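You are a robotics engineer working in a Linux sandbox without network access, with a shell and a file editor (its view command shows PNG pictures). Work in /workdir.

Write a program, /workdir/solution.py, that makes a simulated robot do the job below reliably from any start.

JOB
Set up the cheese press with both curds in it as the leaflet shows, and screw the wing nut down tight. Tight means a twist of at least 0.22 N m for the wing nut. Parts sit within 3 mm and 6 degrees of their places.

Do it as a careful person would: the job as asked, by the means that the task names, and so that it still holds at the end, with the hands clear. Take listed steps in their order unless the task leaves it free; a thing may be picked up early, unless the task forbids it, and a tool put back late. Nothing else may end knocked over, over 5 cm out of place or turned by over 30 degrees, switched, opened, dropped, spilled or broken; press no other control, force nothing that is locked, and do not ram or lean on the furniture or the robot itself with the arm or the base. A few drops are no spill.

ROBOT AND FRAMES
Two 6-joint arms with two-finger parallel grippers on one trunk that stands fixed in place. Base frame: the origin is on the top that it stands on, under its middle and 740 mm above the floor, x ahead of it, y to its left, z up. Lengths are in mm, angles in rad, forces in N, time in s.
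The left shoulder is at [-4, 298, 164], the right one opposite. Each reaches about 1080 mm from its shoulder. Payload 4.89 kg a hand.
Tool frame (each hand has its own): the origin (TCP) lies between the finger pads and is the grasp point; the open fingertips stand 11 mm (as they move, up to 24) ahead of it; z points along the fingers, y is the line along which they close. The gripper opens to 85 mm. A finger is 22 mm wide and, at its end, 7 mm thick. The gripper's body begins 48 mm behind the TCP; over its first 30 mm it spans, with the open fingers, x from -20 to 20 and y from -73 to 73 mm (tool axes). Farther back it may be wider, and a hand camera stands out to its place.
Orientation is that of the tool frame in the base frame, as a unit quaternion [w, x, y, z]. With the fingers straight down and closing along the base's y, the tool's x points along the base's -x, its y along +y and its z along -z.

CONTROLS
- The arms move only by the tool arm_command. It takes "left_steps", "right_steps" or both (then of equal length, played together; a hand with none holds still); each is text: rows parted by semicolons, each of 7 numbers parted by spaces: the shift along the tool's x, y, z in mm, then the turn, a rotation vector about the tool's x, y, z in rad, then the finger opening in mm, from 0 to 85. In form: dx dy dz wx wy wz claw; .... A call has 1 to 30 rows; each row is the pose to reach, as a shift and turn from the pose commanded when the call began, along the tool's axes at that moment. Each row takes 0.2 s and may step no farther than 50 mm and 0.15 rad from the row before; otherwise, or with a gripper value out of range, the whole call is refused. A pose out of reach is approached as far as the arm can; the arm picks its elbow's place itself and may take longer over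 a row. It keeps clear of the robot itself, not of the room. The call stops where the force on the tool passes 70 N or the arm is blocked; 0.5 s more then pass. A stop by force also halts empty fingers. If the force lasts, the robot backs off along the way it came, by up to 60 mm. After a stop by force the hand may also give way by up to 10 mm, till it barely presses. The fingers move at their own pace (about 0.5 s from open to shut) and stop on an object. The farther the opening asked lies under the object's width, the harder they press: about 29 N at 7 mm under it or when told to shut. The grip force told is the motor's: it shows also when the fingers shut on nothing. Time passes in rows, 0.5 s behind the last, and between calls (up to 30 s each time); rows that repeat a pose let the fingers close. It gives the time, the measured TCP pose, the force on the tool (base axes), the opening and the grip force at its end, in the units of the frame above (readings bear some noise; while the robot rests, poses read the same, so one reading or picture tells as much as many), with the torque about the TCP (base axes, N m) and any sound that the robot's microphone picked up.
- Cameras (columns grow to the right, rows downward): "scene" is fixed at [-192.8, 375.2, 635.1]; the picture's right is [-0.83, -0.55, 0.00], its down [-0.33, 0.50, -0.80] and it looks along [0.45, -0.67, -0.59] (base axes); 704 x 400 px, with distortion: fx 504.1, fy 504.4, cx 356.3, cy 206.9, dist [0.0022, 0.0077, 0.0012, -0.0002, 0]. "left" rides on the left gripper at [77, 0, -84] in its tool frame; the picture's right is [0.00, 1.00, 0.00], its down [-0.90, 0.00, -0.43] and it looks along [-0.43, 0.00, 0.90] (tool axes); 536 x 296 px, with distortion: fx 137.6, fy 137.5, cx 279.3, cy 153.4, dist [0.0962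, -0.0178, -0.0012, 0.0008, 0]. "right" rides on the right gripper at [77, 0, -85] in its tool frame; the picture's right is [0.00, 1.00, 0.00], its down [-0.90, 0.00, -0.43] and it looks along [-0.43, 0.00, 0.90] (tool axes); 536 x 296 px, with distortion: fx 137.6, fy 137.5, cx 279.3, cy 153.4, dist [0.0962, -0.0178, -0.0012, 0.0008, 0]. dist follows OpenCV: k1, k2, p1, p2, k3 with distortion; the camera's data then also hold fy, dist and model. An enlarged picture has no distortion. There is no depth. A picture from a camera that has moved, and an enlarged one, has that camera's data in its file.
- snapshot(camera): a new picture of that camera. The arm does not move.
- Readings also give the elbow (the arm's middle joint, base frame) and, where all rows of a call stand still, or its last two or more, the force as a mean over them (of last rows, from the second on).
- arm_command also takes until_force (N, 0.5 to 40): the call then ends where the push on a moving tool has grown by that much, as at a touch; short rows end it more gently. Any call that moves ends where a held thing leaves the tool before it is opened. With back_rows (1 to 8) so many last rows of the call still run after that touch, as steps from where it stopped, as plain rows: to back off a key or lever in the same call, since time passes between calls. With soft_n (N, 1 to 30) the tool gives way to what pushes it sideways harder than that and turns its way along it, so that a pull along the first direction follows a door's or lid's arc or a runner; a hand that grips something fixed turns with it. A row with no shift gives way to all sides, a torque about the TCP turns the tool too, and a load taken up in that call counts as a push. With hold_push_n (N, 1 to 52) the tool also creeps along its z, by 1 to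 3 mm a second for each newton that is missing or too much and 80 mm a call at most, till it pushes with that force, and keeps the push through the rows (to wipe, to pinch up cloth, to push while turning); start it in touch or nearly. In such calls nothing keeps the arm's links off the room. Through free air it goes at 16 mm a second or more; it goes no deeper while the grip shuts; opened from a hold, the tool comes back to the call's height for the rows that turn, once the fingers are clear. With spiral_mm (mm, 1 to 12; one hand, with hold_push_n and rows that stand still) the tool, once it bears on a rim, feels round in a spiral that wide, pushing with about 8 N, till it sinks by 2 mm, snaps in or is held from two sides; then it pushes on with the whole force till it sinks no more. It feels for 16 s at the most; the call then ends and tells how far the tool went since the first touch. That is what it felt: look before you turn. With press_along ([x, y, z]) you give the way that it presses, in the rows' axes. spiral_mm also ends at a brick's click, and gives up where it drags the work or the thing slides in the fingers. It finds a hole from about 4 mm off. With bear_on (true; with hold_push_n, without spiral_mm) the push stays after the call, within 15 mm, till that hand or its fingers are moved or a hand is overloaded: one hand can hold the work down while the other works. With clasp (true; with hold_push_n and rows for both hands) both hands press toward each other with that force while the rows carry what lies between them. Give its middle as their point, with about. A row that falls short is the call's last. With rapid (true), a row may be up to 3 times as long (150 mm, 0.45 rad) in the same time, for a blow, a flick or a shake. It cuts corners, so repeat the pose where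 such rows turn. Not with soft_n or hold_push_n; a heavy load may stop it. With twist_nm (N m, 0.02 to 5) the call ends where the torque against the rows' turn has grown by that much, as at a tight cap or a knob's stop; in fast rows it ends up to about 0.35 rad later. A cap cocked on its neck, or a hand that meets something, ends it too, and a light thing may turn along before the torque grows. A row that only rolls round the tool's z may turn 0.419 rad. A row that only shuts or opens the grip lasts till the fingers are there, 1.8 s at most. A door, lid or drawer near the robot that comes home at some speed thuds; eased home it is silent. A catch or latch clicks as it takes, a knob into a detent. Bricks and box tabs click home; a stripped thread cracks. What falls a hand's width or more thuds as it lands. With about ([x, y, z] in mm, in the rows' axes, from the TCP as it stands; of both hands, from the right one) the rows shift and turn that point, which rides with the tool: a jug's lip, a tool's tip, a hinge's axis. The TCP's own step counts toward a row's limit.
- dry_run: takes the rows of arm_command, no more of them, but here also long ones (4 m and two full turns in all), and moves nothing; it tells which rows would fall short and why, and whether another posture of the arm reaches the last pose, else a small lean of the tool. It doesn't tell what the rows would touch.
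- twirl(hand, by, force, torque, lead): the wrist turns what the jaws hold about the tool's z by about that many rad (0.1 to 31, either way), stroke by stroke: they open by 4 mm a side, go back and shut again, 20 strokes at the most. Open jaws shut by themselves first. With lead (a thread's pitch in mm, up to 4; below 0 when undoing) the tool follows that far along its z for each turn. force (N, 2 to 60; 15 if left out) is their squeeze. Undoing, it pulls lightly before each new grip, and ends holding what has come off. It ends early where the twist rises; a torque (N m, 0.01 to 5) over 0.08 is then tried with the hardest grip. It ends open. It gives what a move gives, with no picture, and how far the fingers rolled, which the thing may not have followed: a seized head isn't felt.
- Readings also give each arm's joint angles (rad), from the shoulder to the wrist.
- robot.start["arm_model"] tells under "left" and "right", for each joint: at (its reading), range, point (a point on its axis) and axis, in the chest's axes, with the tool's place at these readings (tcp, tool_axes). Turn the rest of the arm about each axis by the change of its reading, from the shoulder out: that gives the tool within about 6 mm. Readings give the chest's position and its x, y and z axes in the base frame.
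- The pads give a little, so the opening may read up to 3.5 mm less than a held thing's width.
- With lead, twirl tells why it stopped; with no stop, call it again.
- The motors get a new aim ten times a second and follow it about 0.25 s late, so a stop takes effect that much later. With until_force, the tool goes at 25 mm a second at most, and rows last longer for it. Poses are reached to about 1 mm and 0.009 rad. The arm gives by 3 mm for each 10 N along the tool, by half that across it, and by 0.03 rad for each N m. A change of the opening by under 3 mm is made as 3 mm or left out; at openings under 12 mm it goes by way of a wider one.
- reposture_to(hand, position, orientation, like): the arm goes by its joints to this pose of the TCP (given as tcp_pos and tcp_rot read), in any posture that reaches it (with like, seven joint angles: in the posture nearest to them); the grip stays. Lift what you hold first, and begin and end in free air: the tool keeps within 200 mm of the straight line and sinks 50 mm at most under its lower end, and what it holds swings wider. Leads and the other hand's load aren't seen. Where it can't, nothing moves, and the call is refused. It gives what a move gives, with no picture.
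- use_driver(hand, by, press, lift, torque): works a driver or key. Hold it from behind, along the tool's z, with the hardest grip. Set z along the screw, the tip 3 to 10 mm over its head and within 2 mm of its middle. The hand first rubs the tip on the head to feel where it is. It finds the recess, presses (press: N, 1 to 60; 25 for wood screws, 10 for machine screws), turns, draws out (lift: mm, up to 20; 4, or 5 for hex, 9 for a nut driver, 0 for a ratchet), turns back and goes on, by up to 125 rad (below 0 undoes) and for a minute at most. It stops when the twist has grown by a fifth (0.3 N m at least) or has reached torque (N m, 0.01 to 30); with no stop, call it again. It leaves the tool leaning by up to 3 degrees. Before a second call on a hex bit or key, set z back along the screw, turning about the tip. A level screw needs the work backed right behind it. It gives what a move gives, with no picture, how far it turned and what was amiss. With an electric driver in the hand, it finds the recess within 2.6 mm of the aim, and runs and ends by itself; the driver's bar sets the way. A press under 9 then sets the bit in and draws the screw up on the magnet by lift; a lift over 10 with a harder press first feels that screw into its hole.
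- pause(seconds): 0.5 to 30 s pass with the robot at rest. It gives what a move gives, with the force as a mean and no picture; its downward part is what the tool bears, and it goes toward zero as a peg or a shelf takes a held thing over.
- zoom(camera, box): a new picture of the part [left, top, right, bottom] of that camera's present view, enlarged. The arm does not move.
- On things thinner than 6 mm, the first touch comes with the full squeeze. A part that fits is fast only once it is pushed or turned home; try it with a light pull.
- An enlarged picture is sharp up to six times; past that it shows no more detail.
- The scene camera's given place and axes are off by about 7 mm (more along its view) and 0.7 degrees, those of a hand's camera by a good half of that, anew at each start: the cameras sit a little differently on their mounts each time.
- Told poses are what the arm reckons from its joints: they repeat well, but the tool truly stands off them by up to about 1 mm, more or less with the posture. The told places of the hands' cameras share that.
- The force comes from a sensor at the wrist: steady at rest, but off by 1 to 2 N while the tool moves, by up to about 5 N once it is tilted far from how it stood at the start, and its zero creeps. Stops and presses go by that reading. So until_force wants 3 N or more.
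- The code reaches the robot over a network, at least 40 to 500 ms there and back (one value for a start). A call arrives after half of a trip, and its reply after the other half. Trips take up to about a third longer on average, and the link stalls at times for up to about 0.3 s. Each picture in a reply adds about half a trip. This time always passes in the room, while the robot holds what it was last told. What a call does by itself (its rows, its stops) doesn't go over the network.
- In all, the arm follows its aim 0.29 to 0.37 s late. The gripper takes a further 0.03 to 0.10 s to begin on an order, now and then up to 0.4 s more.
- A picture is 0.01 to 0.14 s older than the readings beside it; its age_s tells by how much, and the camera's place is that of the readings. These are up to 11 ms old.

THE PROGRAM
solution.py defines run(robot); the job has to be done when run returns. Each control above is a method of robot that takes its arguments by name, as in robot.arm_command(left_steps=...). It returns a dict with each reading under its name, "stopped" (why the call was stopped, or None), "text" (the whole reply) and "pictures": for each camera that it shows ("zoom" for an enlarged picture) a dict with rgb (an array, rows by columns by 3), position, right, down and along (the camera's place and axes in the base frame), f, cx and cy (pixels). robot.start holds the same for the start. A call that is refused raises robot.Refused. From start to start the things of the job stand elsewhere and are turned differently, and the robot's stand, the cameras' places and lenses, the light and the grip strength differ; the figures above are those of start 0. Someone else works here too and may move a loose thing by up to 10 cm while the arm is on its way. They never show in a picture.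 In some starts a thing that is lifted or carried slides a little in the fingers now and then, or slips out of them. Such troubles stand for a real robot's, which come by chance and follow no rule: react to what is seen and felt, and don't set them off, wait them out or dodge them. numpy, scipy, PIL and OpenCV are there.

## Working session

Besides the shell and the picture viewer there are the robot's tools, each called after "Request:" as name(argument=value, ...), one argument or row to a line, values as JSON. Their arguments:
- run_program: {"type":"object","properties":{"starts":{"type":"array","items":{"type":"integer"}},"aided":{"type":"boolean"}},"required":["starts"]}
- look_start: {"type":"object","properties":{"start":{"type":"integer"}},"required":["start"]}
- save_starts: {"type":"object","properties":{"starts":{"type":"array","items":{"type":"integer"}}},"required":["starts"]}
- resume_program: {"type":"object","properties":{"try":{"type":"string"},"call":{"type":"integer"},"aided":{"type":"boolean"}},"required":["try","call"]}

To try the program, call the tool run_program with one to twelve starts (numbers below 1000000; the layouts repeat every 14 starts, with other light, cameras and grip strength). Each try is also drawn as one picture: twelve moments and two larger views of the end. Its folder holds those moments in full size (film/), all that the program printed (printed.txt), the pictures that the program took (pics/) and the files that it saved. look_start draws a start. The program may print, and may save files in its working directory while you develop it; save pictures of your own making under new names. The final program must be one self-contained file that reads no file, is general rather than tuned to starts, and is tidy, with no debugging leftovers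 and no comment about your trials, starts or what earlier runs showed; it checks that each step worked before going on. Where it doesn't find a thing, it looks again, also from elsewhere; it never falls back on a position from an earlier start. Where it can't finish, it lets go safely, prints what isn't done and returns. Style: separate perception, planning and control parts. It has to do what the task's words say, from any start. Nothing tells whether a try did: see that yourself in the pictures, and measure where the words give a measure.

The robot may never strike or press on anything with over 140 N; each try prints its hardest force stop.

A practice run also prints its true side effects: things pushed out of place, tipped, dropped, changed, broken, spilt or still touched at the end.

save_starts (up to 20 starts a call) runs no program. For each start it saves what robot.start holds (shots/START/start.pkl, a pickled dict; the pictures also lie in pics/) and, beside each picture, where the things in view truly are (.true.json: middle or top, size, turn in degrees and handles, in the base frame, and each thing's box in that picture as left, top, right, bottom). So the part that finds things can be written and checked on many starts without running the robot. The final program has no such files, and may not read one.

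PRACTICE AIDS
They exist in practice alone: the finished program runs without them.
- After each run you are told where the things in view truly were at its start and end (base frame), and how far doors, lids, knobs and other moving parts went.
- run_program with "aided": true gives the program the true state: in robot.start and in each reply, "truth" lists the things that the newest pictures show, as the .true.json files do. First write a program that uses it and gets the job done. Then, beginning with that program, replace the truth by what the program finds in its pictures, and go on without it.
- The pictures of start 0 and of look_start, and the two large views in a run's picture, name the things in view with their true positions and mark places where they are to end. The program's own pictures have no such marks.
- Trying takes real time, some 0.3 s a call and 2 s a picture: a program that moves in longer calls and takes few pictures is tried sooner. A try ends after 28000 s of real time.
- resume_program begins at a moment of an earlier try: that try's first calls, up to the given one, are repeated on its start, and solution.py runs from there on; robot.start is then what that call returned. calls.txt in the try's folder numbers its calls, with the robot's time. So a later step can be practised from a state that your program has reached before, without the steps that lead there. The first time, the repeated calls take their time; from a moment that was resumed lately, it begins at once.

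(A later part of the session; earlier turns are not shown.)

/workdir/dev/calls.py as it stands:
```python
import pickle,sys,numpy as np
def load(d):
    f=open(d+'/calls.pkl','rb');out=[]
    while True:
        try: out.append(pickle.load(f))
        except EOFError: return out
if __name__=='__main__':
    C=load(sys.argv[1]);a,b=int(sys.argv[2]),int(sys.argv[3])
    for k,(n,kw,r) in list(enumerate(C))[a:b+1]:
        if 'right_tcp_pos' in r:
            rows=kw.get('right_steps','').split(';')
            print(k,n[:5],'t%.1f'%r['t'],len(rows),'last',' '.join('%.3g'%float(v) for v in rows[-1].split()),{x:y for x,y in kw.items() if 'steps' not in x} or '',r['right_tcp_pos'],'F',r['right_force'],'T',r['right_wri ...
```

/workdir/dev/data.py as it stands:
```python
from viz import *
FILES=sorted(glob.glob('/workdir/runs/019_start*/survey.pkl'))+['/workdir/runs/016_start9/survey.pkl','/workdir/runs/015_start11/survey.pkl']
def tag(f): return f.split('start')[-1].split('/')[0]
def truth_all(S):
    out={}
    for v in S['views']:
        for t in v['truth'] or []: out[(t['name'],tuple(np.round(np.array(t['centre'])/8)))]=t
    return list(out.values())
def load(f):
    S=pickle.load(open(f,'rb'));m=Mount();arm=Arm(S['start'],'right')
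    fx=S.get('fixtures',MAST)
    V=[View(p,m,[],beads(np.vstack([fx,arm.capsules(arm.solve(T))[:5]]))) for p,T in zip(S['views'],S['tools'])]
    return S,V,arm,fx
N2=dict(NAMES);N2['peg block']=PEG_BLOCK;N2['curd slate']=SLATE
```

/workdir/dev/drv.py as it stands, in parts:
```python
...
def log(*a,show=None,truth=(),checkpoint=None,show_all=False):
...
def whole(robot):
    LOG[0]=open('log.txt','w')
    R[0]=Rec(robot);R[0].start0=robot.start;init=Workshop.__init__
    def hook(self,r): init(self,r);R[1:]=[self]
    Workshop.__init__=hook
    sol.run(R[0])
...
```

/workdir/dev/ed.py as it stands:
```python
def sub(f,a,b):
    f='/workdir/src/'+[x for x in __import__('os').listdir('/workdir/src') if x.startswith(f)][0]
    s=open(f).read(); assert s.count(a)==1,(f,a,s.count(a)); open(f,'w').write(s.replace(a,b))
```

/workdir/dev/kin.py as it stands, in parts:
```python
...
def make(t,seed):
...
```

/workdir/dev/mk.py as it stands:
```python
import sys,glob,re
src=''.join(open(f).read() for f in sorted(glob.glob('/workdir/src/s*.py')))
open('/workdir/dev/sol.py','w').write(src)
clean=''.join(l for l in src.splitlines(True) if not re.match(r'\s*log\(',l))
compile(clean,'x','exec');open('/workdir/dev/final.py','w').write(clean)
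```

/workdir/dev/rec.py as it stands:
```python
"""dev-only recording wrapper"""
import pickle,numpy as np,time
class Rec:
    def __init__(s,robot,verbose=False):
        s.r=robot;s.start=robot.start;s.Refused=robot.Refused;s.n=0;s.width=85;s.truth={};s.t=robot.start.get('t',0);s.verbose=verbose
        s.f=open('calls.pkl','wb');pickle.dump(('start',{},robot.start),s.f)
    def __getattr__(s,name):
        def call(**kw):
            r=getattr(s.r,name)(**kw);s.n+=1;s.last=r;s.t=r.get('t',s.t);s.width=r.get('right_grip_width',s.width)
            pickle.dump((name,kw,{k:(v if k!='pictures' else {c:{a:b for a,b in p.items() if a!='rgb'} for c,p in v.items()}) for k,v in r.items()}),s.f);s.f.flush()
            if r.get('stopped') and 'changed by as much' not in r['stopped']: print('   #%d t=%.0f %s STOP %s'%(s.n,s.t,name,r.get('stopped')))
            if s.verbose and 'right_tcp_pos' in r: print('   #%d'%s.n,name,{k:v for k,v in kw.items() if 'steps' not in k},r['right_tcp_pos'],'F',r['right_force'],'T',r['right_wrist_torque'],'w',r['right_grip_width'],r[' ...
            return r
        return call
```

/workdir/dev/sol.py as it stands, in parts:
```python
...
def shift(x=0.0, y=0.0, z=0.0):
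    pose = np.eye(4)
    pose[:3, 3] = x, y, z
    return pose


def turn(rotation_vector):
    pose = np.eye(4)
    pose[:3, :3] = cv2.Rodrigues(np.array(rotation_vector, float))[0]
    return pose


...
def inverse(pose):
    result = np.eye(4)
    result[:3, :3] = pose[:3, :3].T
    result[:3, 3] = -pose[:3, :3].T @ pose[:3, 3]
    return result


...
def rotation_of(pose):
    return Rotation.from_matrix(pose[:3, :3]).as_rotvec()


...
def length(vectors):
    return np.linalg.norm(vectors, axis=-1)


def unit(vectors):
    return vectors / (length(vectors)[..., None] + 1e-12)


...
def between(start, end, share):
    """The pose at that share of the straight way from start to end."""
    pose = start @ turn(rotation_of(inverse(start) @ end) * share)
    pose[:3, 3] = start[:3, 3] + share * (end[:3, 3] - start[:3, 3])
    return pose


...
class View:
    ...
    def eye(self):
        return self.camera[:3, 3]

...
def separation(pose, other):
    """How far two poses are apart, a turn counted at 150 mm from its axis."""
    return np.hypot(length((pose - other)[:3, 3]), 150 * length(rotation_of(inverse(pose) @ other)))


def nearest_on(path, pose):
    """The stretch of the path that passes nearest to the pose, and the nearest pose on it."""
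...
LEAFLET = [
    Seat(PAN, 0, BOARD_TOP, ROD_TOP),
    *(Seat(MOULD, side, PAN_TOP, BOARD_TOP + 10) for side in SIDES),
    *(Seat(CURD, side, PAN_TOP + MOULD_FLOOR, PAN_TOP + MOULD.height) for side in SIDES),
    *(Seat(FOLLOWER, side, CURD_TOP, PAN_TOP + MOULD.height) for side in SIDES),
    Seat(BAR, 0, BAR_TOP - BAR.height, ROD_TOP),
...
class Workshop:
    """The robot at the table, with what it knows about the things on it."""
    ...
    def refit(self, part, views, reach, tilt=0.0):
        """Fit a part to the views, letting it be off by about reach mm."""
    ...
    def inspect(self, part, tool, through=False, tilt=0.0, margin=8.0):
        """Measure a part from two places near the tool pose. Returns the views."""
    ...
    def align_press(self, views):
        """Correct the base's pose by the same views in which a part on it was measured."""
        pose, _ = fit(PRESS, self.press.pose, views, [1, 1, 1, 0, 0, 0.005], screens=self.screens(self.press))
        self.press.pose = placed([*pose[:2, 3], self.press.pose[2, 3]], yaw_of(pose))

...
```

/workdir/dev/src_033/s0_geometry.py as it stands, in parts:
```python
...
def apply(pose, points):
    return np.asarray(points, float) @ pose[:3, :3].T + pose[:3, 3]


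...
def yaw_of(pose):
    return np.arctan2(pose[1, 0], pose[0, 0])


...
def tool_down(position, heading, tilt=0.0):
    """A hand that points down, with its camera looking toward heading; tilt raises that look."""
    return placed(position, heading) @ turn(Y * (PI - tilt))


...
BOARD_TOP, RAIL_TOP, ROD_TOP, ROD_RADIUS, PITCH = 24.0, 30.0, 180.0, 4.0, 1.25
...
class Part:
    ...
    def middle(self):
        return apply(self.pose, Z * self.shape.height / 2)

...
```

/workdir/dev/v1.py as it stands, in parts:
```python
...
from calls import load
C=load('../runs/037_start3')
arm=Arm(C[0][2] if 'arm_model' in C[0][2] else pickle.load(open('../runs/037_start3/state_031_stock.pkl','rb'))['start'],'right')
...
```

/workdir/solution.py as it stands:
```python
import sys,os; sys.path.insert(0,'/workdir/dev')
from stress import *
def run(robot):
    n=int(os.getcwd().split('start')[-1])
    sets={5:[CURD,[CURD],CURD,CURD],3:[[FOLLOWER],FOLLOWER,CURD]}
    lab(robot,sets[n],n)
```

```bash
cd /workdir/dev; cat > v2.py <<'EOF'
from drv import *
from calls import load
import glob,collections,re
cnt=collections.Counter()
for d in sorted(glob.glob('../runs/031_*'))+['../runs/037_start3']:
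    C=load(d)
    for n,kw,r in C:
        if r.get('stopped'): cnt[re.sub(r'[-\d.]+','#',r['stopped'])]+=1
for k,v in cnt.most_common(): print(v,k)
C=load('../runs/037_start3');print(C[0][0],list(C[0][2].keys())[:10],C[256][2]['stopped'])
EOF
python3 v2.py; cat drv.py | head -90; sed -n 1,110p ../src/s0_geometry.py
```

```text
138 stopped in row # (right hand): the force on the tool changed by as much as was asked; the commanded pose now lies on the row's line, as far along as the tool got
24 stopped in row # (right hand): the held thing left the tool; the commanded pose is now the measured one
8 stopped in row # (right hand): the torque grew by the amount asked; the commanded pose is now the measured one
2 stopped in row # (right hand): the arm was blocked (forearm on something outside); the commanded pose is now the measured one
1 stopped in row # (right hand): the force on the tool passed its limit at # N (the readings are from after the stop); the commanded pose is now the measured one
start ['stopped', 'text', 't', 'left_tcp_pos', 'left_tcp_rot', 'left_force', 'left_wrist_torque', 'left_grip_width', 'left_grip_force', 'left_joint angles'] stopped in row 11 (right hand): the force on the tool changed by as much as was asked; the commanded pose now lies on the row's line, as far along as the tool got
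"""dev driver: logging, overlays, checkpoints"""
import sys; sys.path.insert(0,'/workdir/dev')
import sol, pickle, os, time, traceback
from viz import *
from rec import Rec
LOG=[sys.stdout];R=[None];T0=time.time()
SH={s.name:s for s in(PRESS,PAN,MOULD,CURD,FOLLOWER,BAR,SPRING,WASHER,NUT,SLATE,PEG_BLOCK)}
def fmt(a):
    if isinstance(a,(float,np.floating)): return '%.2f'%a
    if isinstance(a,list) and a and isinstance(a[0],tuple) and isinstance(a[0][-1],Part): return ' '.join('%.2f@%s'%(m,p.middle.round().astype(int).tolist()) for m,p in sorted(a,key=lambda e:-e[0])[:4])
    return str(a)
def pic(v): return dict(rgb=v.rgb,position=v.told[:3,3],right=v.told[:3,0],down=v.told[:3,1],along=v.told[:3,2],f=v.focal,cx=v.centre[0]+.5,cy=v.centre[1]+.5)
def log(*a,show=None,truth=(),checkpoint=None,show_all=False):
    extra=[(t['centre'][2],t['yaw']) for t in R[0].last.get('truth') or [] if t['name'] in truth] if truth else []
    print('[#%d]'%R[0].n,*map(fmt,a),*extra,flush=True,file=LOG[0])
    if a[0] in('trouble','tight','aside','slid','no grip','no route'): print('[#%d]'%R[0].n,*map(fmt,a))
    if show:
        views,shape,pose,screens=show
        name='v%03d_%s_%s'%(R[0].n,a[0],shape.name.split()[-1])
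        pickle.dump((a[0],shape.name,pose,views[0].mount.error,[(pic(v),[p for _,p in v.screens],R[0].width) for v in views]),open(name+'.pkl','wb'))
        cv2.imwrite(name+'.jpg',np.hstack([cv2.resize(overlay(v,[(shape,pose)],screens),(1072,588)) for v in views[-3:]]))
    if a[0] in('stock','built','trouble','mount'): save(R[1],a[0])
sol.log=log
def save(w,tag):
    P=lambda L:[(p.shape.name,p.pose) for p in L]
    st=dict(mount=w.mount.error,fixtures=w.fixtures,clutter=w.clutter,press=w.press and w.press.pose,loose=P(w.loose),props=P(w.props),table=w.table,corners=w.table_corners,hold=w.hold,depth=w.depth_error,
        built=[(LEAFLET.index(s),p.pose) for s,p in w.built.items()],load=w.load and (w.load.shape.name,w.load.pose),aim=w.hand.aim,opening=w.hand.opening,holding=w.hand.holding,start=R[0].start0)
    if tag=='stock': st['overview']=[(pic(v),v.screens[0][1],v.open) for v in w.overview]
    pickle.dump(st,open('state_%03d_%s.pkl'%(R[0].n,tag),'wb')); print('   t=%.0f real=%.0f'%(R[0].t,time.time()-T0),file=LOG[0])
def restore(robot,f):
    st=pickle.load(open(f,'rb'));now=robot.start;robot.start=robot.start0=st['start']
    w=Workshop(robot);R[1:]=[w]
    if 'right_tcp_pos' not in now: now=robot.pause(seconds=.5)
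    w.hand.note(now);w.hand.aim=st['aim'];w.mount.error=st['mount'];w.fixtures=st['fixtures'];w.clutter=st['clutter'];w.press=st['press'] is not None and Part(PRESS,st['press']) or None
    w.loose=[Part(SH[n],p) for n,p in st['loose']];w.props=[Part(SH[n],p) for n,p in st['props']];w.built={LEAFLET[k]:Part(LEAFLET[k].shape,p) for k,p in st['built']}
    w.load=st['load'] and Part(SH[st['load'][0]],st['load'][1]);w.hand.opening=st['opening'];w.hand.holding=st['holding'];w.hand.firm=st['holding'] and st['load'][0]!='curd';w.table=st['table'];w.table_corners=st.get('corners',np.float32([[-100,-510],[690,-510],[690,330],[-100,330]]));w.hold=st['hold'];w.depth_error=st.get('depth',0)
    for p,tool,op in st.get('overview',[]): w.overview.append(View(p,w.mount));w.overview[-1].open=op
    return w
def whole(robot):
    LOG[0]=open('log.txt','w')
    R[0]=Rec(robot);R[0].start0=robot.start;init=Workshop.__init__
    def hook(self,r): init(self,r);R[1:]=[self]
    Workshop.__init__=hook
    sol.run(R[0])
def resume(robot,f,recover=False,steps=99):
    LOG[0]=open('log.txt','w')
    R[0]=Rec(robot);R[0].n=int(f.split('state_')[1][:3]);w=restore(R[0],f)
    if recover: w.recover()
    for seat in [s for s in LEAFLET if s not in w.built][:steps]: 
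        w.persist(w.fit_part,seat)
        if seat.shape is CURD: w.persist(w.centre,seat)
        log('built',seat.shape.name)
    if len(w.built)==len(LEAFLET): w.persist(w.tighten)
    w.stand_down()
class Fake:
    def __init__(s,st): s.start=st;s.n=0;s.t=0;s.width=85
def offline(f):
    R[0]=Fake(pickle.load(open(f,'rb'))['start']);return restore(R[0],f)
"""Assemble the cheese press as its leaflet shows and screw the wing nut tight.

The right hand does the work and looks with its own camera; the left one stands aside.
Lengths are in mm and angles in rad. A pose is a 4 x 4 matrix in the base frame.

    GEOMETRY    poses and the shapes of the kit and the hand
    PERCEPTION  finding the parts and fitting their outlines to pictures
    PLANNING    arm kinematics, clearances, grasps and paths
    CONTROL     moving, gripping, feeling and taking pictures
    THE JOB     the leaflet's steps, each with its check
"""
import collections
import contextlib
import copy
import functools
import itertools
from dataclasses import dataclass, field, replace

import cv2
import numpy as np
from scipy import ndimage
from scipy.spatial import cKDTree
from scipy.spatial.transform import Rotation

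# ======================================================================================
# GEOMETRY
# ======================================================================================

PI = np.pi
X, Y, Z = np.eye(3)


def shift(x=0.0, y=0.0, z=0.0):
    pose = np.eye(4)
    pose[:3, 3] = x, y, z
    return pose


def turn(rotation_vector):
    pose = np.eye(4)
    pose[:3, :3] = cv2.Rodrigues(np.array(rotation_vector, float))[0]
    return pose


def placed(position, yaw=0.0):
    return shift(*position) @ turn(Z * yaw)


def inverse(pose):
    result = np.eye(4)
    result[:3, :3] = pose[:3, :3].T
    result[:3, 3] = -pose[:3, :3].T @ pose[:3, 3]
    return result


def apply(pose, points):
    return np.asarray(points, float) @ pose[:3, :3].T + pose[:3, 3]


def rotation_of(pose):
    return Rotation.from_matrix(pose[:3, :3]).as_rotvec()


def yaw_of(pose):
    return np.arctan2(pose[1, 0], pose[0, 0])


def lean_of(pose):
    """The angle between the pose's z and the vertical."""
    return np.arccos(np.clip(pose[2, 2], -1, 1))


def wrapped(angle, period=2 * PI):
    return (angle + period / 2) % period - period / 2


def length(vectors):
    return np.linalg.norm(vectors, axis=-1)


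def unit(vectors):
    return vectors / (length(vectors)[..., None] + 1e-12)


def flat_gap(pose, other):
    return length(pose[:2, 3] - other[:2, 3])


def between(start, end, share):
    """The pose at that share of the straight way from start to end."""
    pose = start @ turn(rotation_of(inverse(start) @ end) * share)
    pose[:3, 3] = start[:3, 3] + share * (end[:3, 3] - start[:3, 3])
    return pose


def tool_down(position, heading, tilt=0.0):
    """A hand that points down, with its camera looking toward heading; tilt raises that look."""
    return placed(position, heading) @ turn(Y * (PI - tilt))


class Solid:
    """A union of boxes (x0, x1, y0, y1, z0, z1) and upright tubes (x, y, bore, radius, z0, z1)."""

    def __init__(self, boxes=(), tubes=()):
        boxes = np.sort(np.array(boxes, float).reshape(-1, 3, 2), axis=2)
        self.low, self.high = boxes[..., 0], boxes[..., 1]
        self.tubes = np.array(tubes, float).reshape(-1, 6)
        around = [[(x - r, x + r), (y - r, y + r), (z0, z1)] for x, y, _, r, z0, z1 in self.tubes]
        self.corners = np.array([corner for box in [*boxes, *around] for corner in itertools.product(*box)])
        self.bounds = self.corners.min(axis=0), self.corners.max(axis=0)
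```

```bash
cd /workdir/dev; cat > v3.py <<'EOF'
"""replay logged rows: how well does each way of tracking the commanded pose predict the measured one?"""
from drv import *
from calls import load
import glob
def P(r):
    w,x,y,z=r['right_tcp_rot'];return shift(*r['right_tcp_pos'])@turn(Rotation.from_quat([x,y,z,w]).as_rotvec())
def skew(v): return np.cross(np.eye(3),v)
class Old:
    def __init__(s,p): s.aim=p;s.n=20
    def reset(s,p): s.aim=p;s.n=1
    def touched(s,d): pass
    def rest(s,pose):
        s.n+=1
        position=s.aim[:3,3]+(pose-s.aim)[:3,3]*max(1/s.n,.2)
        s.aim=between(s.aim,pose,1/s.n);s.aim[:3,3]=position
class KF:
    """error in the frame at the TCP with base axes"""
    def __init__(s,p,rp=.5,rr=.003,qp=.1,qr=.0002,r0=.004,p0=.6):
        s.R=np.diag([rp]*3+[rr]*3)**2;s.Q=np.diag([qp]*3+[qr]*3)**2;s.P0=np.diag([p0]*3+[r0]*3)**2;s.reset(p);s.P=s.P/10
    def reset(s,p): s.aim=p;s.at=p[:3,3].copy();s.P=s.P0.copy()
    def carry(s):
        F=np.eye(6);F[:3,3:]=-skew(s.aim[:3,3]-s.at);s.at=s.aim[:3,3].copy();s.P=F@s.P@F.T
    def touched(s,d): s.carry();s.P[:3,:3]+=np.outer(d,d)*.3**2
    def rest(s,pose):
        s.carry();s.P=s.P+s.Q
        K=s.P@np.linalg.inv(s.P+s.R);e=K@np.r_[(pose-s.aim)[:3,3],rotation_of(pose@inverse(s.aim))]
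        s.aim=shift(*s.aim[:3,3]+e[:3])@turn(e[3:])@shift(*-s.aim[:3,3])@s.aim;s.P=s.P-K@s.P
D=[]
for d in sorted(glob.glob('../runs/03[0-7]_*')):
    try:C=load(d)
    except Exception: continue
    if C[0][0]!='start' or 'right_tcp_pos' not in C[0][2] or C[0][2]['t']>0: continue
    seq=[]
    for n,kw,r in C[1:]:
        if n=='arm_command' and kw.get('right_steps'):
            V=[np.array(x.split(),float) for x in kw['right_steps'].split(';')]
            seq.append(([shift(*v[:3])@turn(v[3:6]) for v in V],len(kw)>1,r['stopped'],P(r),length(r['right_force']),len(V)>2 and np.allclose(V[-1],V[-3])))
    D.append((d,P(C[0][2]),seq))
def ev(make):
    E=[]
    for d,p0,seq in D:
        f=make(p0)
        for S,opt,stop,pose,F,rest in seq:
            st=f.aim
            if stop and 'now the measured' in stop: f.reset(pose)
            elif stop:
                path=[st,*(st@s for s in S)];k,f.aim=nearest_on(path,pose);f.touched(unit((path[k+1]-path[k])[:3,3]))
            else:
                f.aim=st@S[-1]
                if rest and not opt:
                    E.append([*(pose-f.aim)[:3,3],*rotation_of(pose@inverse(f.aim)),length(S[-1][:3,3]),pose[2,3]]);f.rest(pose)
    E=np.array(E);e=length(E[:,:3]);a=length(E[:,3:6]);near=(E[:,6]<60)&(E[:,7]<260);far=E[:,6]>300
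    return 'n %d | near xy rms %.3f z %.3f p99 %.2f max %.2f rot %.4f | far rms %.2f max %.2f | all %.3f'%(len(e),np.sqrt((E[near,:2]**2).sum(1).mean()),E[near,2].std(),np.percentile(e[near],99),e[near].max(),np.sqrt((a[near]**2).mean()),np.sqrt((e[far]**2).mean()),e[far].max(),np.sqrt((e**2).mean()))
print(len(D),'old',ev(Old))
for kw in [{},dict(qp=0.02),dict(qp=.25),dict(rr=.005),dict(qr=0),dict(qr=.0005),dict(qp=.05,qr=0,rr=.005),dict(p0=1.,r0=.006)]:
    print(kw,ev(lambda p:KF(p,**kw)))
EOF
OMP_NUM_THREADS=1 python3 v3.py
```

```text
20 old n 4310 | near xy rms 0.437 z 0.842 p99 1.19 max 27.07 rot 0.0047 | far rms 1.14 max 7.55 | all 1.264
{} n 4310 | near xy rms 0.402 z 0.695 p99 1.02 max 21.80 rot 0.0040 | far rms 0.74 max 4.94 | all 1.066
{'qp': 0.02} n 4310 | near xy rms 0.428 z 0.706 p99 1.05 max 22.13 rot 0.0040 | far rms 0.76 max 4.75 | all 1.087
{'qp': 0.25} n 4310 | near xy rms 0.402 z 0.656 p99 1.03 max 20.14 rot 0.0040 | far rms 0.76 max 5.07 | all 1.047
{'rr': 0.005} n 4310 | near xy rms 0.401 z 0.694 p99 1.02 max 21.75 rot 0.0042 | far rms 0.79 max 5.89 | all 1.069
{'qr': 0} n 4310 | near xy rms 0.434 z 0.706 p99 1.16 max 21.80 rot 0.0047 | far rms 1.11 max 7.74 | all 1.169
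{'qr': 0.0005} n 4310 | near xy rms 0.404 z 0.695 p99 1.03 max 21.79 rot 0.0037 | far rms 0.73 max 3.07 | all 1.059
{'qp': 0.05, 'qr': 0, 'rr': 0.005} n 4310 | near xy rms 0.462 z 0.723 p99 1.32 max 22.01 rot 0.0049 | far rms 1.14 max 7.66 | all 1.201
{'p0': 1.0, 'r0': 0.006} n 4310 | near xy rms 0.403 z 0.445 p99 1.03 max 10.98 rot 0.0040 | far rms 0.74 max 4.94 | all 1.002
```

```bash
cd /workdir/dev; cat > v4.py <<'EOF'
exec(open('v3.py').read().split("print(len(D)")[0])
class KF2(KF):
    def touched(s,d): pass
for kw in [dict(qp=.15,qr=.0005,p0=1.,r0=.005),dict(qp=.15,qr=.001,p0=1.,r0=.005),dict(qp=.2,qr=.001,p0=.5,r0=.003),dict(qp=.15,qr=.001,p0=1.,r0=.006,rr=.003),dict(qp=.125,qr=.00075,p0=1.,r0=.006,rr=.003)]:
    print(kw,ev(lambda p:KF(p,**kw)));print('  no touch',ev(lambda p:KF2(p,**kw)))
for make in (Old,lambda p:KF2(p,qp=.125,qr=.00075,p0=1.,r0=.006)):
  print('--')
  for d,p0,seq in D:
        f=make(p0);last=None
        for i,(S,opt,stop,pose,F,rest) in enumerate(seq):
            st=f.aim
            if stop and 'now the measured' in stop: f.reset(pose);last=(i,stop[30:60])
            elif stop: k,f.aim=nearest_on([st,*(st@s for s in S)],pose)
            else:
                f.aim=st@S[-1]
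                if rest and not opt:
                    if length((pose-f.aim)[:3,3])>2.2: print(d,i,(pose-f.aim)[:3,3].round(1),'moved %.0f'%length(S[-1][:3,3]),'F %.0f'%F,last)
                    f.rest(pose)
EOF
OMP_NUM_THREADS=1 python3 v4.py
```

```text
{'qp': 0.15, 'qr': 0.0005, 'p0': 1.0, 'r0': 0.005} n 4310 | near xy rms 0.403 z 0.444 p99 1.04 max 10.87 rot 0.0037 | far rms 0.74 max 3.11 | all 1.003
  no touch n 4310 | near xy rms 0.403 z 0.444 p99 1.04 max 10.87 rot 0.0037 | far rms 0.74 max 3.02 | all 1.003
{'qp': 0.15, 'qr': 0.001, 'p0': 1.0, 'r0': 0.005} n 4310 | near xy rms 0.407 z 0.446 p99 1.04 max 10.86 rot 0.0035 | far rms 0.87 max 2.85 | all 1.026
  no touch n 4310 | near xy rms 0.407 z 0.446 p99 1.04 max 10.86 rot 0.0035 | far rms 0.87 max 2.85 | all 1.026
{'qp': 0.2, 'qr': 0.001, 'p0': 0.5, 'r0': 0.003} n 4310 | near xy rms 0.406 z 0.778 p99 1.03 max 24.95 rot 0.0035 | far rms 0.88 max 2.86 | all 1.098
  no touch n 4310 | near xy rms 0.406 z 0.778 p99 1.03 max 24.95 rot 0.0035 | far rms 0.88 max 2.86 | all 1.098
{'qp': 0.15, 'qr': 0.001, 'p0': 1.0, 'r0': 0.006, 'rr': 0.003} n 4310 | near xy rms 0.407 z 0.446 p99 1.04 max 10.87 rot 0.0035 | far rms 0.87 max 2.85 | all 1.026
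  no touch n 4310 | near xy rms 0.407 z 0.447 p99 1.04 max 10.87 rot 0.0035 | far rms 0.87 max 2.85 | all 1.026
{'qp': 0.125, 'qr': 0.00075, 'p0': 1.0, 'r0': 0.006, 'rr': 0.003} n 4310 | near xy rms 0.406 z 0.445 p99 1.04 max 10.93 rot 0.0036 | far rms 0.80 max 2.61 | all 1.014
  no touch n 4310 | near xy rms 0.406 z 0.446 p99 1.04 max 10.93 rot 0.0036 | far rms 0.79 max 2.50 | all 1.014
--
../runs/031_start77 51 [-1.1  1.3  2.6] moved 609 F 0 None
../runs/031_start77 52 [-1.9  1.4  1.4] moved 198 F 1 None
../runs/031_start77 154 [1.1 1.5 2.2] moved 577 F 1 None
../runs/031_start77 155 [0.3 2.1 1.2] moved 198 F 1 None
../runs/031_start77 156 [0.3 2.2 0.9] moved 165 F 2 None
../runs/031_start77 157 [0.4 1.8 1.4] moved 110 F 1 None
../runs/031_start77 160 [-1.3  1.  -1.6] moved 293 F 1 None
../runs/031_start77 161 [-1.1  0.6 -2.3] moved 136 F 1 None
../runs/031_start77 162 [-1.2 -0.8 -1.9] moved 194 F 1 None
../runs/031_start77 242 [ 1.9 -1.2 -2.4] moved 198 F 1 (173, ' the held thing left the tool;')
../runs/031_start77 243 [ 1.4 -0.6 -1.7] moved 165 F 1 (173, ' the held thing left the tool;')
../runs/031_start80 289 [-2.1 -0.9 -0.6] moved 199 F 1 (255, ' the held thing left the tool;')
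../runs/031_start81 75 [ 0.2 -0.  53.4] moved 81 F 3 (74, ': the held thing left the tool')
../runs/031_start81 77 [ 0.1  0.2 27.1] moved 25 F 2 (74, ': the held thing left the tool')
../runs/031_start81 79 [-0.6  0.2 18.1] moved 174 F 1 (74, ': the held thing left the tool')
../runs/031_start81 80 [ 0.   0.3 13.3] moved 199 F 0 (74, ': the held thing left the tool')
../runs/031_start81 81 [ 0.3 -0.  11.3] moved 165 F 1 (74, ': the held thing left the tool')
../runs/031_start81 82 [-0.6 -0.3  8.6] moved 110 F 0 (74, ': the held thing left the tool')
../runs/031_start81 83 [-0.2 -0.2  7.1] moved 122 F 1 (74, ': the held thing left the tool')
../runs/031_start81 84 [ 0.  -0.5  5.4] moved 204 F 1 (74, ': the held thing left the tool')
../runs/031_start81 85 [ 0.  -0.2  4.6] moved 293 F 1 (74, ': the held thing left the tool')
../runs/031_start81 86 [ 0.1 -0.2  3.4] moved 137 F 0 (74, ': the held thing left the tool')
../runs/031_start81 87 [0.1 0.4 3.5] moved 194 F 0 (74, ': the held thing left the tool')
../runs/031_start81 88 [ 0.2 -0.1  2.7] moved 197 F 1 (74, ': the held thing left the tool')
../runs/031_start81 231 [ 1.4 -0.8  1.7] moved 293 F 1 (74, ': the held thing left the tool')
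../runs/031_start81 233 [1.5 0.8 1.9] moved 194 F 1 (74, ': the held thing left the tool')
../runs/031_start82 108 [-0.2  1.   2.6] moved 270 F 1 None
../runs/031_start82 163 [-0.3  1.1  2.2] moved 592 F 1 None
../runs/031_start82 165 [-0.6  1.   2. ] moved 165 F 1 None
../runs/031_start82 286 [-1.7  2.3  0.6] moved 60 F 1 None
../runs/031_start82 292 [ 1.3  0.3 -2.5] moved 293 F 1 None
../runs/031_start82 293 [ 0.9  0.1 -2.2] moved 137 F 1 None
../runs/031_start82 294 [ 0.9  1.3 -2.9] moved 194 F 1 None
../runs/031_start82 303 [ 1.  -0.  -2.5] moved 375 F 1 None
../runs/031_start82 304 [ 0.9  0.5 -2.6] moved 193 F 1 None
../runs/031_start82 308 [-1.2 -0.2  2.6] moved 158 F 1 None
../runs/031_start82 316 [ 1.5 -0.4 -2.1] moved 293 F 0 None
../runs/031_start82 317 [ 1.3  0.2 -2.3] moved 137 F 2 None
../runs/031_start82 318 [ 1.3  0.7 -2.6] moved 194 F 1 None
../runs/031_start82 327 [ 1.3  0.4 -2.2] moved 375 F 1 None
../runs/031_start82 328 [ 1.   0.5 -2.3] moved 193 F 1 None
../runs/031_start82 332 [-1.1 -0.8  2.9] moved 158 F 1 None
../runs/031_start82 333 [-1.4  1.   1.7] moved 299 F 1 None
../runs/031_start82 340 [ 1.5 -0.8 -2.5] moved 293 F 1 None
../runs/031_start82 341 [ 1.2 -0.3 -2.6] moved 137 F 1 None
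../runs/031_start82 342 [ 1.2  0.3 -3. ] moved 194 F 1 None
../runs/031_start82 351 [ 1.1  0.5 -2.4] moved 375 F 1 None
../runs/031_start82 352 [ 1.1  0.8 -2.4] moved 193 F 1 None
../runs/031_start82 355 [-1.  -0.1  2.1] moved 198 F 1 None
../runs/031_start82 356 [-1.4 -0.   2.7] moved 158 F 1 None
../runs/031_start82 364 [ 1.7 -0.6 -2.6] moved 293 F 1 None
../runs/031_start82 365 [ 1.4 -0.2 -2.3] moved 137 F 1 None
../runs/031_start82 366 [ 1.   0.4 -2.4] moved 194 F 1 None
../runs/031_start82 375 [ 1.1 -0.1 -3. ] moved 375 F 1 None
../runs/031_start82 376 [ 1.1  0.9 -2.3] moved 193 F 1 None
../runs/031_start82 379 [-1.6 -0.5  2.3] moved 198 F 1 None
../runs/031_start82 380 [-1.4 -0.8  2.4] moved 157 F 1 None
../runs/031_start82 388 [ 1.8  0.  -2.4] moved 293 F 1 None
../runs/031_start82 389 [ 1.4 -0.  -2.6] moved 137 F 1 None
../runs/031_start82 390 [ 1.   0.5 -2.6] moved 194 F 1 None
../runs/031_start82 399 [ 1.2  0.7 -2.4] moved 375 F 1 None
../runs/031_start82 400 [ 0.6  0.9 -2.1] moved 193 F 1 None
../runs/031_start82 403 [-0.8 -0.5  2.1] moved 198 F 1 None
../runs/031_start82 404 [-1.2 -0.4  2.5] moved 157 F 1 None
../runs/031_start82 405 [-1.6  0.8  1.5] moved 299 F 1 None
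../runs/031_start82 412 [ 1.1 -0.3 -2.5] moved 293 F 1 None
../runs/031_start82 413 [ 1.2  0.6 -1.9] moved 137 F 1 None
../runs/031_start82 414 [ 1.   0.6 -3.1] moved 194 F 1 None
../runs/031_start82 423 [ 1.   0.1 -2.3] moved 375 F 1 None
../runs/031_start82 424 [ 0.7  1.1 -2.9] moved 193 F 1 None
../runs/031_start82 428 [-1.2 -0.3  2.4] moved 157 F 1 None
../runs/031_start82 429 [-1.2  0.7  1.7] moved 299 F 1 None
../runs/034_start3 99 [ 0.  -0.9 -2.6] moved 364 F 1 None
../runs/034_start3 140 [-0.3 -0.7 -2.5] moved 15 F 0 None
../runs/037_start3 35 [-2.6 -0.2 -0.9] moved 343 F 1 None
../runs/037_start3 159 [ 3.  -3.6 -5.9] moved 420 F 0 None
--
../runs/031_start77 51 [ 2.2 -0.1 -0.4] moved 609 F 0 None
../runs/031_start80 105 [2.2 0.2 1.2] moved 70 F 0 (26, ' the held thing left the tool;')
../runs/031_start81 75 [ 0.2 -0.  53.4] moved 81 F 3 (74, ': the held thing left the tool')
../runs/031_start81 77 [-0.3 -0.  10.9] moved 25 F 2 (74, ': the held thing left the tool')
../runs/031_start81 79 [-1.9 -0.5  3.5] moved 174 F 1 (74, ': the held thing left the tool')
../runs/032_start5 60 [-1.8  1.1  1.2] moved 124 F 0 (56, ': the held thing left the tool')
../runs/034_start3 224 [1.3 0.8 1.7] moved 300 F 1 None
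../runs/034_start3 248 [-0.3  1.1  2.2] moved 344 F 1 None
../runs/037_start3 159 [ 0.3 -1.4 -2. ] moved 420 F 0 None
```

```bash
cd /workdir/dev; cp -r ../src src_037; cat > e40.py <<'EOF'
from ed import sub
sub('s3','''class Trouble(Exception):''','''SERVO_ERROR = np.diag([0.5, 0.5, 0.5, 0.003, 0.003, 0.003]) ** 2   # of a reached pose's shift and turn


class Trouble(Exception):''')
sub('s3','''        self.aim, self.agreed = self.pose, 20
''','''        self.reset_aim()
''')
sub('s3','''    def rows(self, poses):''','''    def reset_aim(self):
        """Take the measured pose for the commanded one. doubt is the aim's covariance about the point pivot."""
        self.aim, self.pivot, self.doubt = self.pose, self.pose[:3, 3], 4 * SERVO_ERROR

    def correct_aim(self):
        """Weigh the aim against the pose at which the hand came to rest, as a Kalman filter does."""
        lever = np.eye(6)
        lever[:3, 3:] = np.cross(self.aim[:3, 3] - self.pivot, np.eye(3))
        doubt = lever @ self.doubt @ lever.T + SERVO_ERROR / 16
        gain = doubt @ np.linalg.inv(doubt + SERVO_ERROR)
        change = gain @ np.r_[(self.pose - self.aim)[:3, 3], rotation_of(self.pose @ inverse(self.aim))]
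        self.pivot, self.doubt = self.aim[:3, 3] + change[:3], doubt - gain @ doubt
        self.aim = shift(*self.pivot) @ turn(change[3:]) @ shift(*-self.aim[:3, 3]) @ self.aim

    def rows(self, poses):''')
sub('s3','''            give = 0.6 * length(self.force)
            if "now the measured" in (stop or "") or separation(self.aim, self.pose) > 6 + give:
                self.aim, self.agreed, stop = self.pose, 1, stop or "the arm fell short"
''','''            allowance = 6 + 0.6 * length(self.force) + 0.01 * length(self.aim[:3, 3] - self.pivot)
            if "now the measured" in (stop or "") or separation(self.aim, self.pose) > allowance:
                self.reset_aim()
                stop = stop or "the arm fell short"
''')
sub('s3','''        self.agreed += 1
        position = self.aim[:3, 3] + (self.pose - self.aim)[:3, 3] * max(1 / self.agreed, 0.2)
        self.aim = between(self.aim, self.pose, 1 / self.agreed)
        self.aim[:3, 3] = position
''','''        self.correct_aim()
''')
EOF
python3 e40.py; python3 mk.py; grep -n agreed *.py ../src/* | grep -v "^final\|^v3\|^e[0-9]" | head; cat whole.py
(OMP_NUM_THREADS=1 python3 kin.py 0 28 29 30 31 32 33 34 > kinA.txt 2>&1 &  OMP_NUM_THREADS=1 python3 kin.py 0 35 36 38 40 41 9 11 > kinB.txt 2>&1; wait); cut -c1-260 kinA.txt kinB.txt
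```

```text
import sys; sys.path.insert(0,'/workdir/dev')
from drv import whole
def run(robot): whole(robot)
layout 0 tag 28 seed 0 ok cpu 40 rows 1577 | skim ; aside [ 260.  -220.     2.5] 0.00
layout 1 tag 29 seed 0 ok cpu 35 rows 1569 | aside [ 240.  -200.     2.5] 0.00
layout 2 tag 30 seed 0 ok cpu 39 rows 1584 | skim ; aside [ 240.  -200.     2.5] 0.00
layout 3 tag 31 seed 0 ok cpu 50 rows 1564 | aside [ 200.  -180.     2.5] 0.00
layout 4 tag 32 seed 0 ok cpu 46 rows 1648 | aside [180.  -80.    2.5] 0.00 ; aside [ 240.  -200.     2.5] 0.00
layout 5 tag 33 seed 0 ok cpu 37 rows 1519 | aside [ 340.  -420.     2.5] 0.00
layout 6 tag 34 seed 0 ok cpu 100 rows 1526 | aside [ 260.  -220.     2.5] 0.00
layout 7 tag 35 seed 0 ok cpu 44 rows 1664 | aside [ 240.  -200.     2.5] 0.00
layout 8 tag 36 seed 0 ok cpu 45 rows 1511 | skim ; aside [ 280.  -260.     2.5] 0.00
layout 10 tag 38 seed 0 ok cpu 44 rows 1599 | skim ; aside [ 280.  -260.     2.5] 0.00
layout 12 tag 40 seed 0 ok cpu 56 rows 1571 | aside spring False True ; aside [260.  -20.    2.5] 0.00 ; aside [ 240.  -200.     2.5] 0.00
layout 13 tag 41 seed 0 ok cpu 34 rows 1569 | skim
layout 9 tag 9 seed 0 ok cpu 33 rows 1421 | 
layout 11 tag 11 seed 0 ok cpu 35 rows 1437 | 
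```

```bash
cd /workdir/dev; cat seat_err.py | head -50; python3 seat_err.py ../runs/031_* 2>&1 | tail -30; cp whole.py ../solution.py
```

```text
"""true offsets from the nominal seats, in the press frame (along board, across), at the last time each is told"""
import sys,glob,numpy as np
from calls import load
np.set_printoptions(precision=1,suppress=True,sign=' ')
LEV={'whey pan':32,'cheese mould':59,'curd':52,'follower':100,'crossbar':124,'spring':147,'washer':164,'wing nut':177}
def offsets(truth,press=None):
    P=[t for t in truth if t['name']=='press base'] or [press]
    if P[0] is None: return {},None
    p=P[0];a=np.radians(p['yaw']);u=np.array([np.cos(a),np.sin(a)]);u*=np.sign(u[1]);out={}
    for t in truth:
        if t['name'] in LEV and abs(t['centre'][2]-LEV[t['name']])<3:
            d=np.array(t['centre'][:2])-p['centre'][:2]
            if np.hypot(*d)>62: continue
            s=int(np.sign(d@u)) if t['name'] in('cheese mould','curd','follower') else 0
            out[t['name'].split()[-1],s]=d-52*s*u
    return out,p
if __name__=='__main__':
  ALL={}
  for d in sys.argv[1:]:
    C=load(d);first={};last={};press=None;hist={}
    for k,(n,kw,r) in enumerate(C):
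        o,press=offsets(r.get('truth') or [],press)
        for key,v in o.items():
            if r.get('right_grip_force',9)<1: first.setdefault(key,v)
            last[key]=v
    print(d.split('/')[-1])
    for key in last:
        if key[0] in('pan','mould','curd','follower'):
            print('   %-9s%2d first'%key,first.get(key),'end',last[key],'%.1f'%np.hypot(*last[key]),'  in mould %s'%(last[key]-last['mould',key[1]]) if key[0]=='curd' else '')
        ALL.setdefault(key[0],[]).append(last[key])
  for k,v in ALL.items(): v=np.array(v);r=np.hypot(*v.T);print(k,'mean',v.mean(0),'rms %.1f max %.1f over3 %d/%d'%(np.sqrt((r**2).mean()),r.max(),(r>3).sum(),len(r)))
   follower  1 first [ 0.5 -0.8] end [ 0.7  0.4] 0.8 
   follower -1 first [-0.5 -0.2] end [-0.7 -0.4] 0.8 
031_start80
   pan       0 first [ 1.  0.] end [ 1.  0.] 1.0 
   mould     1 first [ 0.2  1.1] end [ 1.2  1.1] 1.6 
   mould    -1 first [ 0.8 -0.1] end [ 0.8 -0.1] 0.8 
031_start81
   pan       0 first [-1.  1.] end [-1.  1.] 1.4 
   mould     1 first [-0.4  1.1] end [-0.3  0.1] 0.3 
   mould    -1 first [-0.6 -0.1] end [-0.7 -0.1] 0.7 
   curd      1 first [-1.4  1.1] end [-1.3  1.1] 1.7   in mould [-1.  1.]
   curd     -1 first [-0.6 -1.1] end [-0.7 -1.1] 1.3   in mould [ 0. -1.]
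   follower  1 first [-1.4  0.1] end [-0.3  1.1] 1.1 
   follower -1 first [-1.6 -1.1] end [-1.7 -1.1] 2.0 
031_start82
   pan       0 first [ 0.  1.] end [ 0.  1.] 1.0 
   mould     1 first [ 0.  1.] end [ 0.  1.] 1.0 
   mould    -1 first [-0.  0.] end [-0.  1.] 1.0 
   curd      1 first [ 1.  0.] end [ 1.  0.] 1.0   in mould [ 1. -1.]
   curd     -1 first [ 1. -2.] end [-0.  0.] 0.0   in mould [ 0. -1.]
   follower  1 first [ 1.  1.] end [ 1.  1.] 1.4 
   follower -1 first [-0.  2.] end [-0.  2.] 2.0 
pan mean [-0.1  0.4] rms 0.8 max 1.4 over3 0/12
mould mean [-0.3  0.3] rms 1.0 max 2.3 over3 0/24
curd mean [-0.2  0.2] rms 1.7 max 2.9 over3 0/18
follower mean [-0.4  0.6] rms 1.7 max 2.8 over3 0/18
crossbar mean [-0.2  0.4] rms 1.2 max 1.4 over3 0/9
spring mean [-0.6  0. ] rms 1.3 max 2.0 over3 0/9
washer mean [-0.2  0.2] rms 0.9 max 1.4 over3 0/9
nut mean [ 0.   0.1] rms 0.4 max 1.0 over3 0/7
```

```bash
cd /workdir/dev; python3 seat_err.py ../runs/031_* 2>&1 | grep -v "pan " | head -80; grep -h "centre" ../runs/031_*/log.txt | head -40
```

```text
031_start71
   mould     1 first [ 0.   0.9] end [ 0.2  1.3] 1.3 
   mould    -1 first [-0.   1.1] end [-1.2  0.7] 1.4 
   curd      1 first [ 1.   0.9] end [ 1.2  1.3] 1.7   in mould [ 1.  0.]
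   curd     -1 first [-3.  -0.9] end [-2.2 -0.3] 2.2   in mould [-1. -1.]
   follower  1 first [ 0.   1.9] end [ 1.2  1.3] 1.7 
   follower -1 first [-1.   0.1] end [-2.2  1.7] 2.8 
031_start72
   mould     1 first [-0.3  0. ] end [-1.3  0. ] 1.3 
   mould    -1 first [ 0.3 -0. ] end [ 0.3 -0. ] 0.3 
   curd      1 first [-0.3  3. ] end [-1.3  2. ] 2.4   in mould [ 0.  2.]
   curd     -1 first [ 2.3 -2. ] end [ 1.3 -1. ] 1.7   in mould [ 1. -1.]
   follower  1 first [-0.3  0. ] end [-0.3  0. ] 0.3 
   follower -1 first [ 0.3  1. ] end [ 0.3  1. ] 1.0 
031_start73
   mould     1 first [-1.4  2.3] end [-1.4  0.3] 1.5 
   mould    -1 first [ 0.4  0.7] end [ 0.4  0.7] 0.8 
   curd      1 first [ 0.6  2.3] end [-0.4  0.3] 0.5   in mould [ 1.  0.]
   curd     -1 first [ 2.4  0.7] end [ 1.4 -0.3] 1.5   in mould [ 1. -1.]
   follower  1 first [-1.4  0.3] end [-2.4  0.3] 2.5 
   follower -1 first [ 0.4  0.7] end [ 0.4 -0.3] 0.5 
031_start74
   mould     1 first [-1.4  0.1] end [-0.3  1.1] 1.1 
   mould    -1 first [ 0.4  0.9] end [-0.7  0.9] 1.2 
   curd      1 first [ 1.6  0.1] end [ 1.7  0.1] 1.7   in mould [ 2. -1.]
   curd     -1 first [-1.6 -2.1] end [-1.7  0.9] 2.0   in mould [-1.  0.]
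   follower  1 first [-0.4  0.1] end [ 0.7  1.1] 1.3 
   follower -1 first [ 0.4 -0.1] end [-1.7  0.9] 2.0 
031_start75
   mould     1 first [ 0.1 -0. ] end [ 0.1 -0. ] 0.1 
   mould    -1 first [-0.1  1. ] end [-2.1 -1. ] 2.3 
   curd      1 first [ 0.1  1. ] end [ 1.1 -0. ] 1.1   in mould [ 1.  0.]
   curd     -1 first [-1.1 -1. ] end [-2.1 -2. ] 2.9   in mould [ 0. -1.]
   follower  1 first [-0.9  2. ] end [ 0.1 -0. ] 0.1 
   follower -1 first [-1.1 -1. ] end [-2.1 -1. ] 2.3 
031_start76
   mould     1 first [ 2.2  0. ] end [ 0.2  0. ] 0.2 
   mould    -1 first [ 0.8  1. ] end [-1.2 -0. ] 1.2 
   curd      1 first [ 4.2 -1. ] end [ 1.2  0. ] 1.2   in mould [ 1.  0.]
   curd     -1 first [-0.2 -0. ] end [-2.2 -0. ] 2.2   in mould [-1.  0.]
   follower  1 first [ 0.2  0. ] end [ 1.2  1. ] 1.6 
   follower -1 first [ 0.8 -0. ] end [-2.2  1. ] 2.4 
031_start77
   mould     1 first [ 0.  0.] end [ 0.  0.] 0.0 
   mould    -1 first [-0.  0.] end [-0.  0.] 0.0 
031_start78
   mould     1 first [-1.6  0.3] end [-0.6  0.3] 0.6 
   mould    -1 first [ 0.6 -0.3] end [ 0.6 -0.3] 0.6 
031_start79
   mould     1 first [ 1.5  0.2] end [-0.3  0.4] 0.5 
   mould    -1 first [-0.5 -0.2] end [-0.7 -0.4] 0.8 
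   curd      1 first [ 3.5 -0.8] end [ 0.7  1.4] 1.5   in mould [ 1.  1.]
   curd     -1 first [-0.5 -0.2] end [-0.7  0.6] 0.9   in mould [ 0.  1.]
   follower  1 first [ 0.5 -0.8] end [ 0.7  0.4] 0.8 
   follower -1 first [-0.5 -0.2] end [-0.7 -0.4] 0.8 
031_start80
   mould     1 first [ 0.2  1.1] end [ 1.2  1.1] 1.6 
   mould    -1 first [ 0.8 -0.1] end [ 0.8 -0.1] 0.8 
031_start81
   mould     1 first [-0.4  1.1] end [-0.3  0.1] 0.3 
   mould    -1 first [-0.6 -0.1] end [-0.7 -0.1] 0.7 
   curd      1 first [-1.4  1.1] end [-1.3  1.1] 1.7   in mould [-1.  1.]
   curd     -1 first [-0.6 -1.1] end [-0.7 -1.1] 1.3   in mould [ 0. -1.]
   follower  1 first [-1.4  0.1] end [-0.3  1.1] 1.1 
   follower -1 first [-1.6 -1.1] end [-1.7 -1.1] 2.0 
031_start82
   mould     1 first [ 0.  1.] end [ 0.  1.] 1.0 
   mould    -1 first [-0.  0.] end [-0.  1.] 1.0 
   curd      1 first [ 1.  0.] end [ 1.  0.] 1.0   in mould [ 1. -1.]
   curd     -1 first [ 1. -2.] end [-0.  0.] 0.0   in mould [ 0. -1.]
   follower  1 first [ 1.  1.] end [ 1.  1.] 1.4 
   follower -1 first [-0.  2.] end [-0.  2.] 2.0 
mould mean [-0.3  0.3] rms 1.0 max 2.3 over3 0/24
curd mean [-0.2  0.2] rms 1.7 max 2.9 over3 0/18
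follower mean [-0.4  0.6] rms 1.7 max 2.8 over3 0/18
crossbar mean [-0.2  0.4] rms 1.2 max 1.4 over3 0/9
spring mean [-0.6  0. ] rms 1.3 max 2.0 over3 0/9
washer mean [-0.2  0.2] rms 0.9 max 1.4 over3 0/9
nut mean [ 0.   0.1] rms 0.4 max 1.0 over3 0/7
[#150] centre 52.00 [-0.51  1.01  0.  ] [0.2  1.19 0.  ]
[#183] centre -52.00 [-1.58  0.    0.  ] [-2.63 -1.34  0.  ]
[#193] centre -52.00 [0.11 0.08 0.  ] [-1.03 -1.23  0.  ]
[#150] centre 52.00 [-0.16  2.08  0.  ] [-0.07  3.65  0.  ]
[#160] centre 52.00 [-0.63  0.19  0.  ] [-0.45  1.74  0.  ]
[#227] centre -52.00 [ 0.65 -0.48  0.  ] [ 1.67 -2.21  0.  ]
[#237] centre -52.00 [-0.14  0.54  0.  ] [ 0.98 -1.01  0.  ]
[#187] centre 52.00 [-0.87  1.53  0.  ] [0.49 1.48 0.  ]
[#197] centre 52.00 [-1.13  0.36  0.  ] [0.37 0.28 0.  ]
[#228] centre -52.00 [0.09 0.61 0.  ] [ 1.86 -0.07  0.  ]
[#168] centre 52.00 [0.33 0.68 0.  ] [2.07 0.24 0.  ]
[#178] centre 52.00 [-0.46 -0.34  0.  ] [ 1.14 -0.47  0.  ]
[#209] centre -52.00 [-0.36 -0.56  0.  ] [-1.56 -2.13  0.  ]
[#219] centre -52.00 [0.58 0.28 0.  ] [ 0.09 -0.58  0.  ]
[#190] centre 52.00 [-0.04  0.77  0.  ] [0.31 1.04 0.  ]
[#223] centre -52.00 [-0.11  0.16  0.  ] [-0.88 -1.35  0.  ]
[#150] centre 52.00 [1.56 0.5  0.  ] [ 3.36 -0.13  0.  ]
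[#160] centre 52.00 [-1.16  0.13  0.  ] [ 0.63 -0.48  0.  ]
[#191] centre -52.00 [-0.13  0.06  0.  ] [-0.57 -0.33  0.  ]
[#184] centre 52.00 [ 1.48 -0.22  0.  ] [ 3.13 -1.27  0.  ]
[#194] centre 52.00 [-0.18  0.11  0.  ] [0.37 0.22 0.  ]
[#226] centre -52.00 [ 0.14 -0.47  0.  ] [-0.21 -0.3   0.  ]
[#232] centre 52.00 [-0.23  1.47  0.  ] [-1.01  1.97  0.  ]
[#242] centre 52.00 [-0.26  0.28  0.  ] [-0.95  0.48  0.  ]
[#273] centre -52.00 [-0.53 -0.63  0.  ] [-0.54 -1.28  0.  ]
[#166] centre 52.00 [0.31 0.56 0.  ] [0.63 0.26 0.  ]
[#238] centre -52.00 [ 0.11 -0.18  0.  ] [ 0.52 -1.84  0.  ]
[#248] centre -52.00 [-0.04  1.17  0.  ] [ 0.24 -0.68  0.  ]
```

```bash
cd /workdir/dev; cat > audit.py <<'EOF'
"""whole run, with a close measurement of the stack before and after tightening"""
from drv import *
import drv
def audit(w,tag):
    keep=[(p,p.pose.copy(),p.match) for p in w.parts]
    out=[]
    for k in (1,2):
        seat=LEAFLET[k];m=w.built[seat];f=w.built[LEAFLET[k+4]]
        try:
            tool=tool_down([*m.middle[:2],ROD_TOP+30],np.arctan2(*(m.middle-w.arm.foot)[1::-1]))
            views=w.inspect(m,tool,margin=45);w.refit(f,views,1.5);w.align_press(views)
            e=[(apply(inverse(w.press.pose),p.middle)-[seat.offset,0,0])[:2]*np.sign(seat.offset) for p in (m,f)]
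            out.append('side %+d mould(out,ccw) %s foll %s q %.2f %.2f'%(np.sign(seat.offset),e[0].round(2),e[1].round(2),m.match,f.match))
        except Trouble as t: out.append(str(t))
    drv.log('AUDIT',tag,' | '.join(out),'yaw %.2f'%np.degrees(yaw_of(w.press.pose)))
    for p,pose,q in keep: p.pose,p.match=pose,q
def audited(robot):
    tighten=Workshop.tighten
    def t(w):
        audit(w,'before');tighten(w);audit(w,'after')
    Workshop.tighten=t
    whole(robot)
EOF
cat > ../solution.py <<'EOF'
import sys; sys.path.insert(0,'/workdir/dev')
from audit import audited
def run(robot): audited(robot)
EOF
cat rec.py | head -50; grep -n "class Part" -A22 ../src/s1a_fit.py ../src/s0_geometry.py | head -50
```

```text
"""dev-only recording wrapper"""
import pickle,numpy as np,time
class Rec:
    def __init__(s,robot,verbose=False):
        s.r=robot;s.start=robot.start;s.Refused=robot.Refused;s.n=0;s.width=85;s.truth={};s.t=robot.start.get('t',0);s.verbose=verbose
        s.f=open('calls.pkl','wb');pickle.dump(('start',{},robot.start),s.f)
    def __getattr__(s,name):
        def call(**kw):
            r=getattr(s.r,name)(**kw);s.n+=1;s.last=r;s.t=r.get('t',s.t);s.width=r.get('right_grip_width',s.width)
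            pickle.dump((name,kw,{k:(v if k!='pictures' else {c:{a:b for a,b in p.items() if a!='rgb'} for c,p in v.items()}) for k,v in r.items()}),s.f);s.f.flush()
            if r.get('stopped') and 'changed by as much' not in r['stopped']: print('   #%d t=%.0f %s STOP %s'%(s.n,s.t,name,r.get('stopped')))
            if s.verbose and 'right_tcp_pos' in r: print('   #%d'%s.n,name,{k:v for k,v in kw.items() if 'steps' not in k},r['right_tcp_pos'],'F',r['right_force'],'T',r['right_wrist_torque'],'w',r['right_grip_width'],r['right_grip_force'])
            return r
        return call
../src/s0_geometry.py:306:class Part:
../src/s0_geometry.py-307-    shape: Shape
../src/s0_geometry.py-308-    pose: np.ndarray
../src/s0_geometry.py-309-    match: float = 0.0   # the share of its outline that the last pictures showed where it is thought to be
../src/s0_geometry.py-310-
../src/s0_geometry.py-311-    @property
../src/s0_geometry.py-312-    def middle(self):
../src/s0_geometry.py-313-        return apply(self.pose, Z * self.shape.height / 2)
../src/s0_geometry.py-314-
../src/s0_geometry.py-315-    @property
../src/s0_geometry.py-316-    def cloud(self):
../src/s0_geometry.py-317-        return apply(self.pose, self.shape.cloud)
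../src/s0_geometry.py-318-
../src/s0_geometry.py-319-    @property
../src/s0_geometry.py-320-    def screen(self):
../src/s0_geometry.py-321-        return self.shape.solid, self.pose
../src/s0_geometry.py-322-
../src/s0_geometry.py-323-    @property
../src/s0_geometry.py-324-    def underside(self):
../src/s0_geometry.py-325-        return self.cloud[:, 2].min()
../src/s0_geometry.py-326-
../src/s0_geometry.py-327-    @property
../src/s0_geometry.py-328-    def tipped(self):
```

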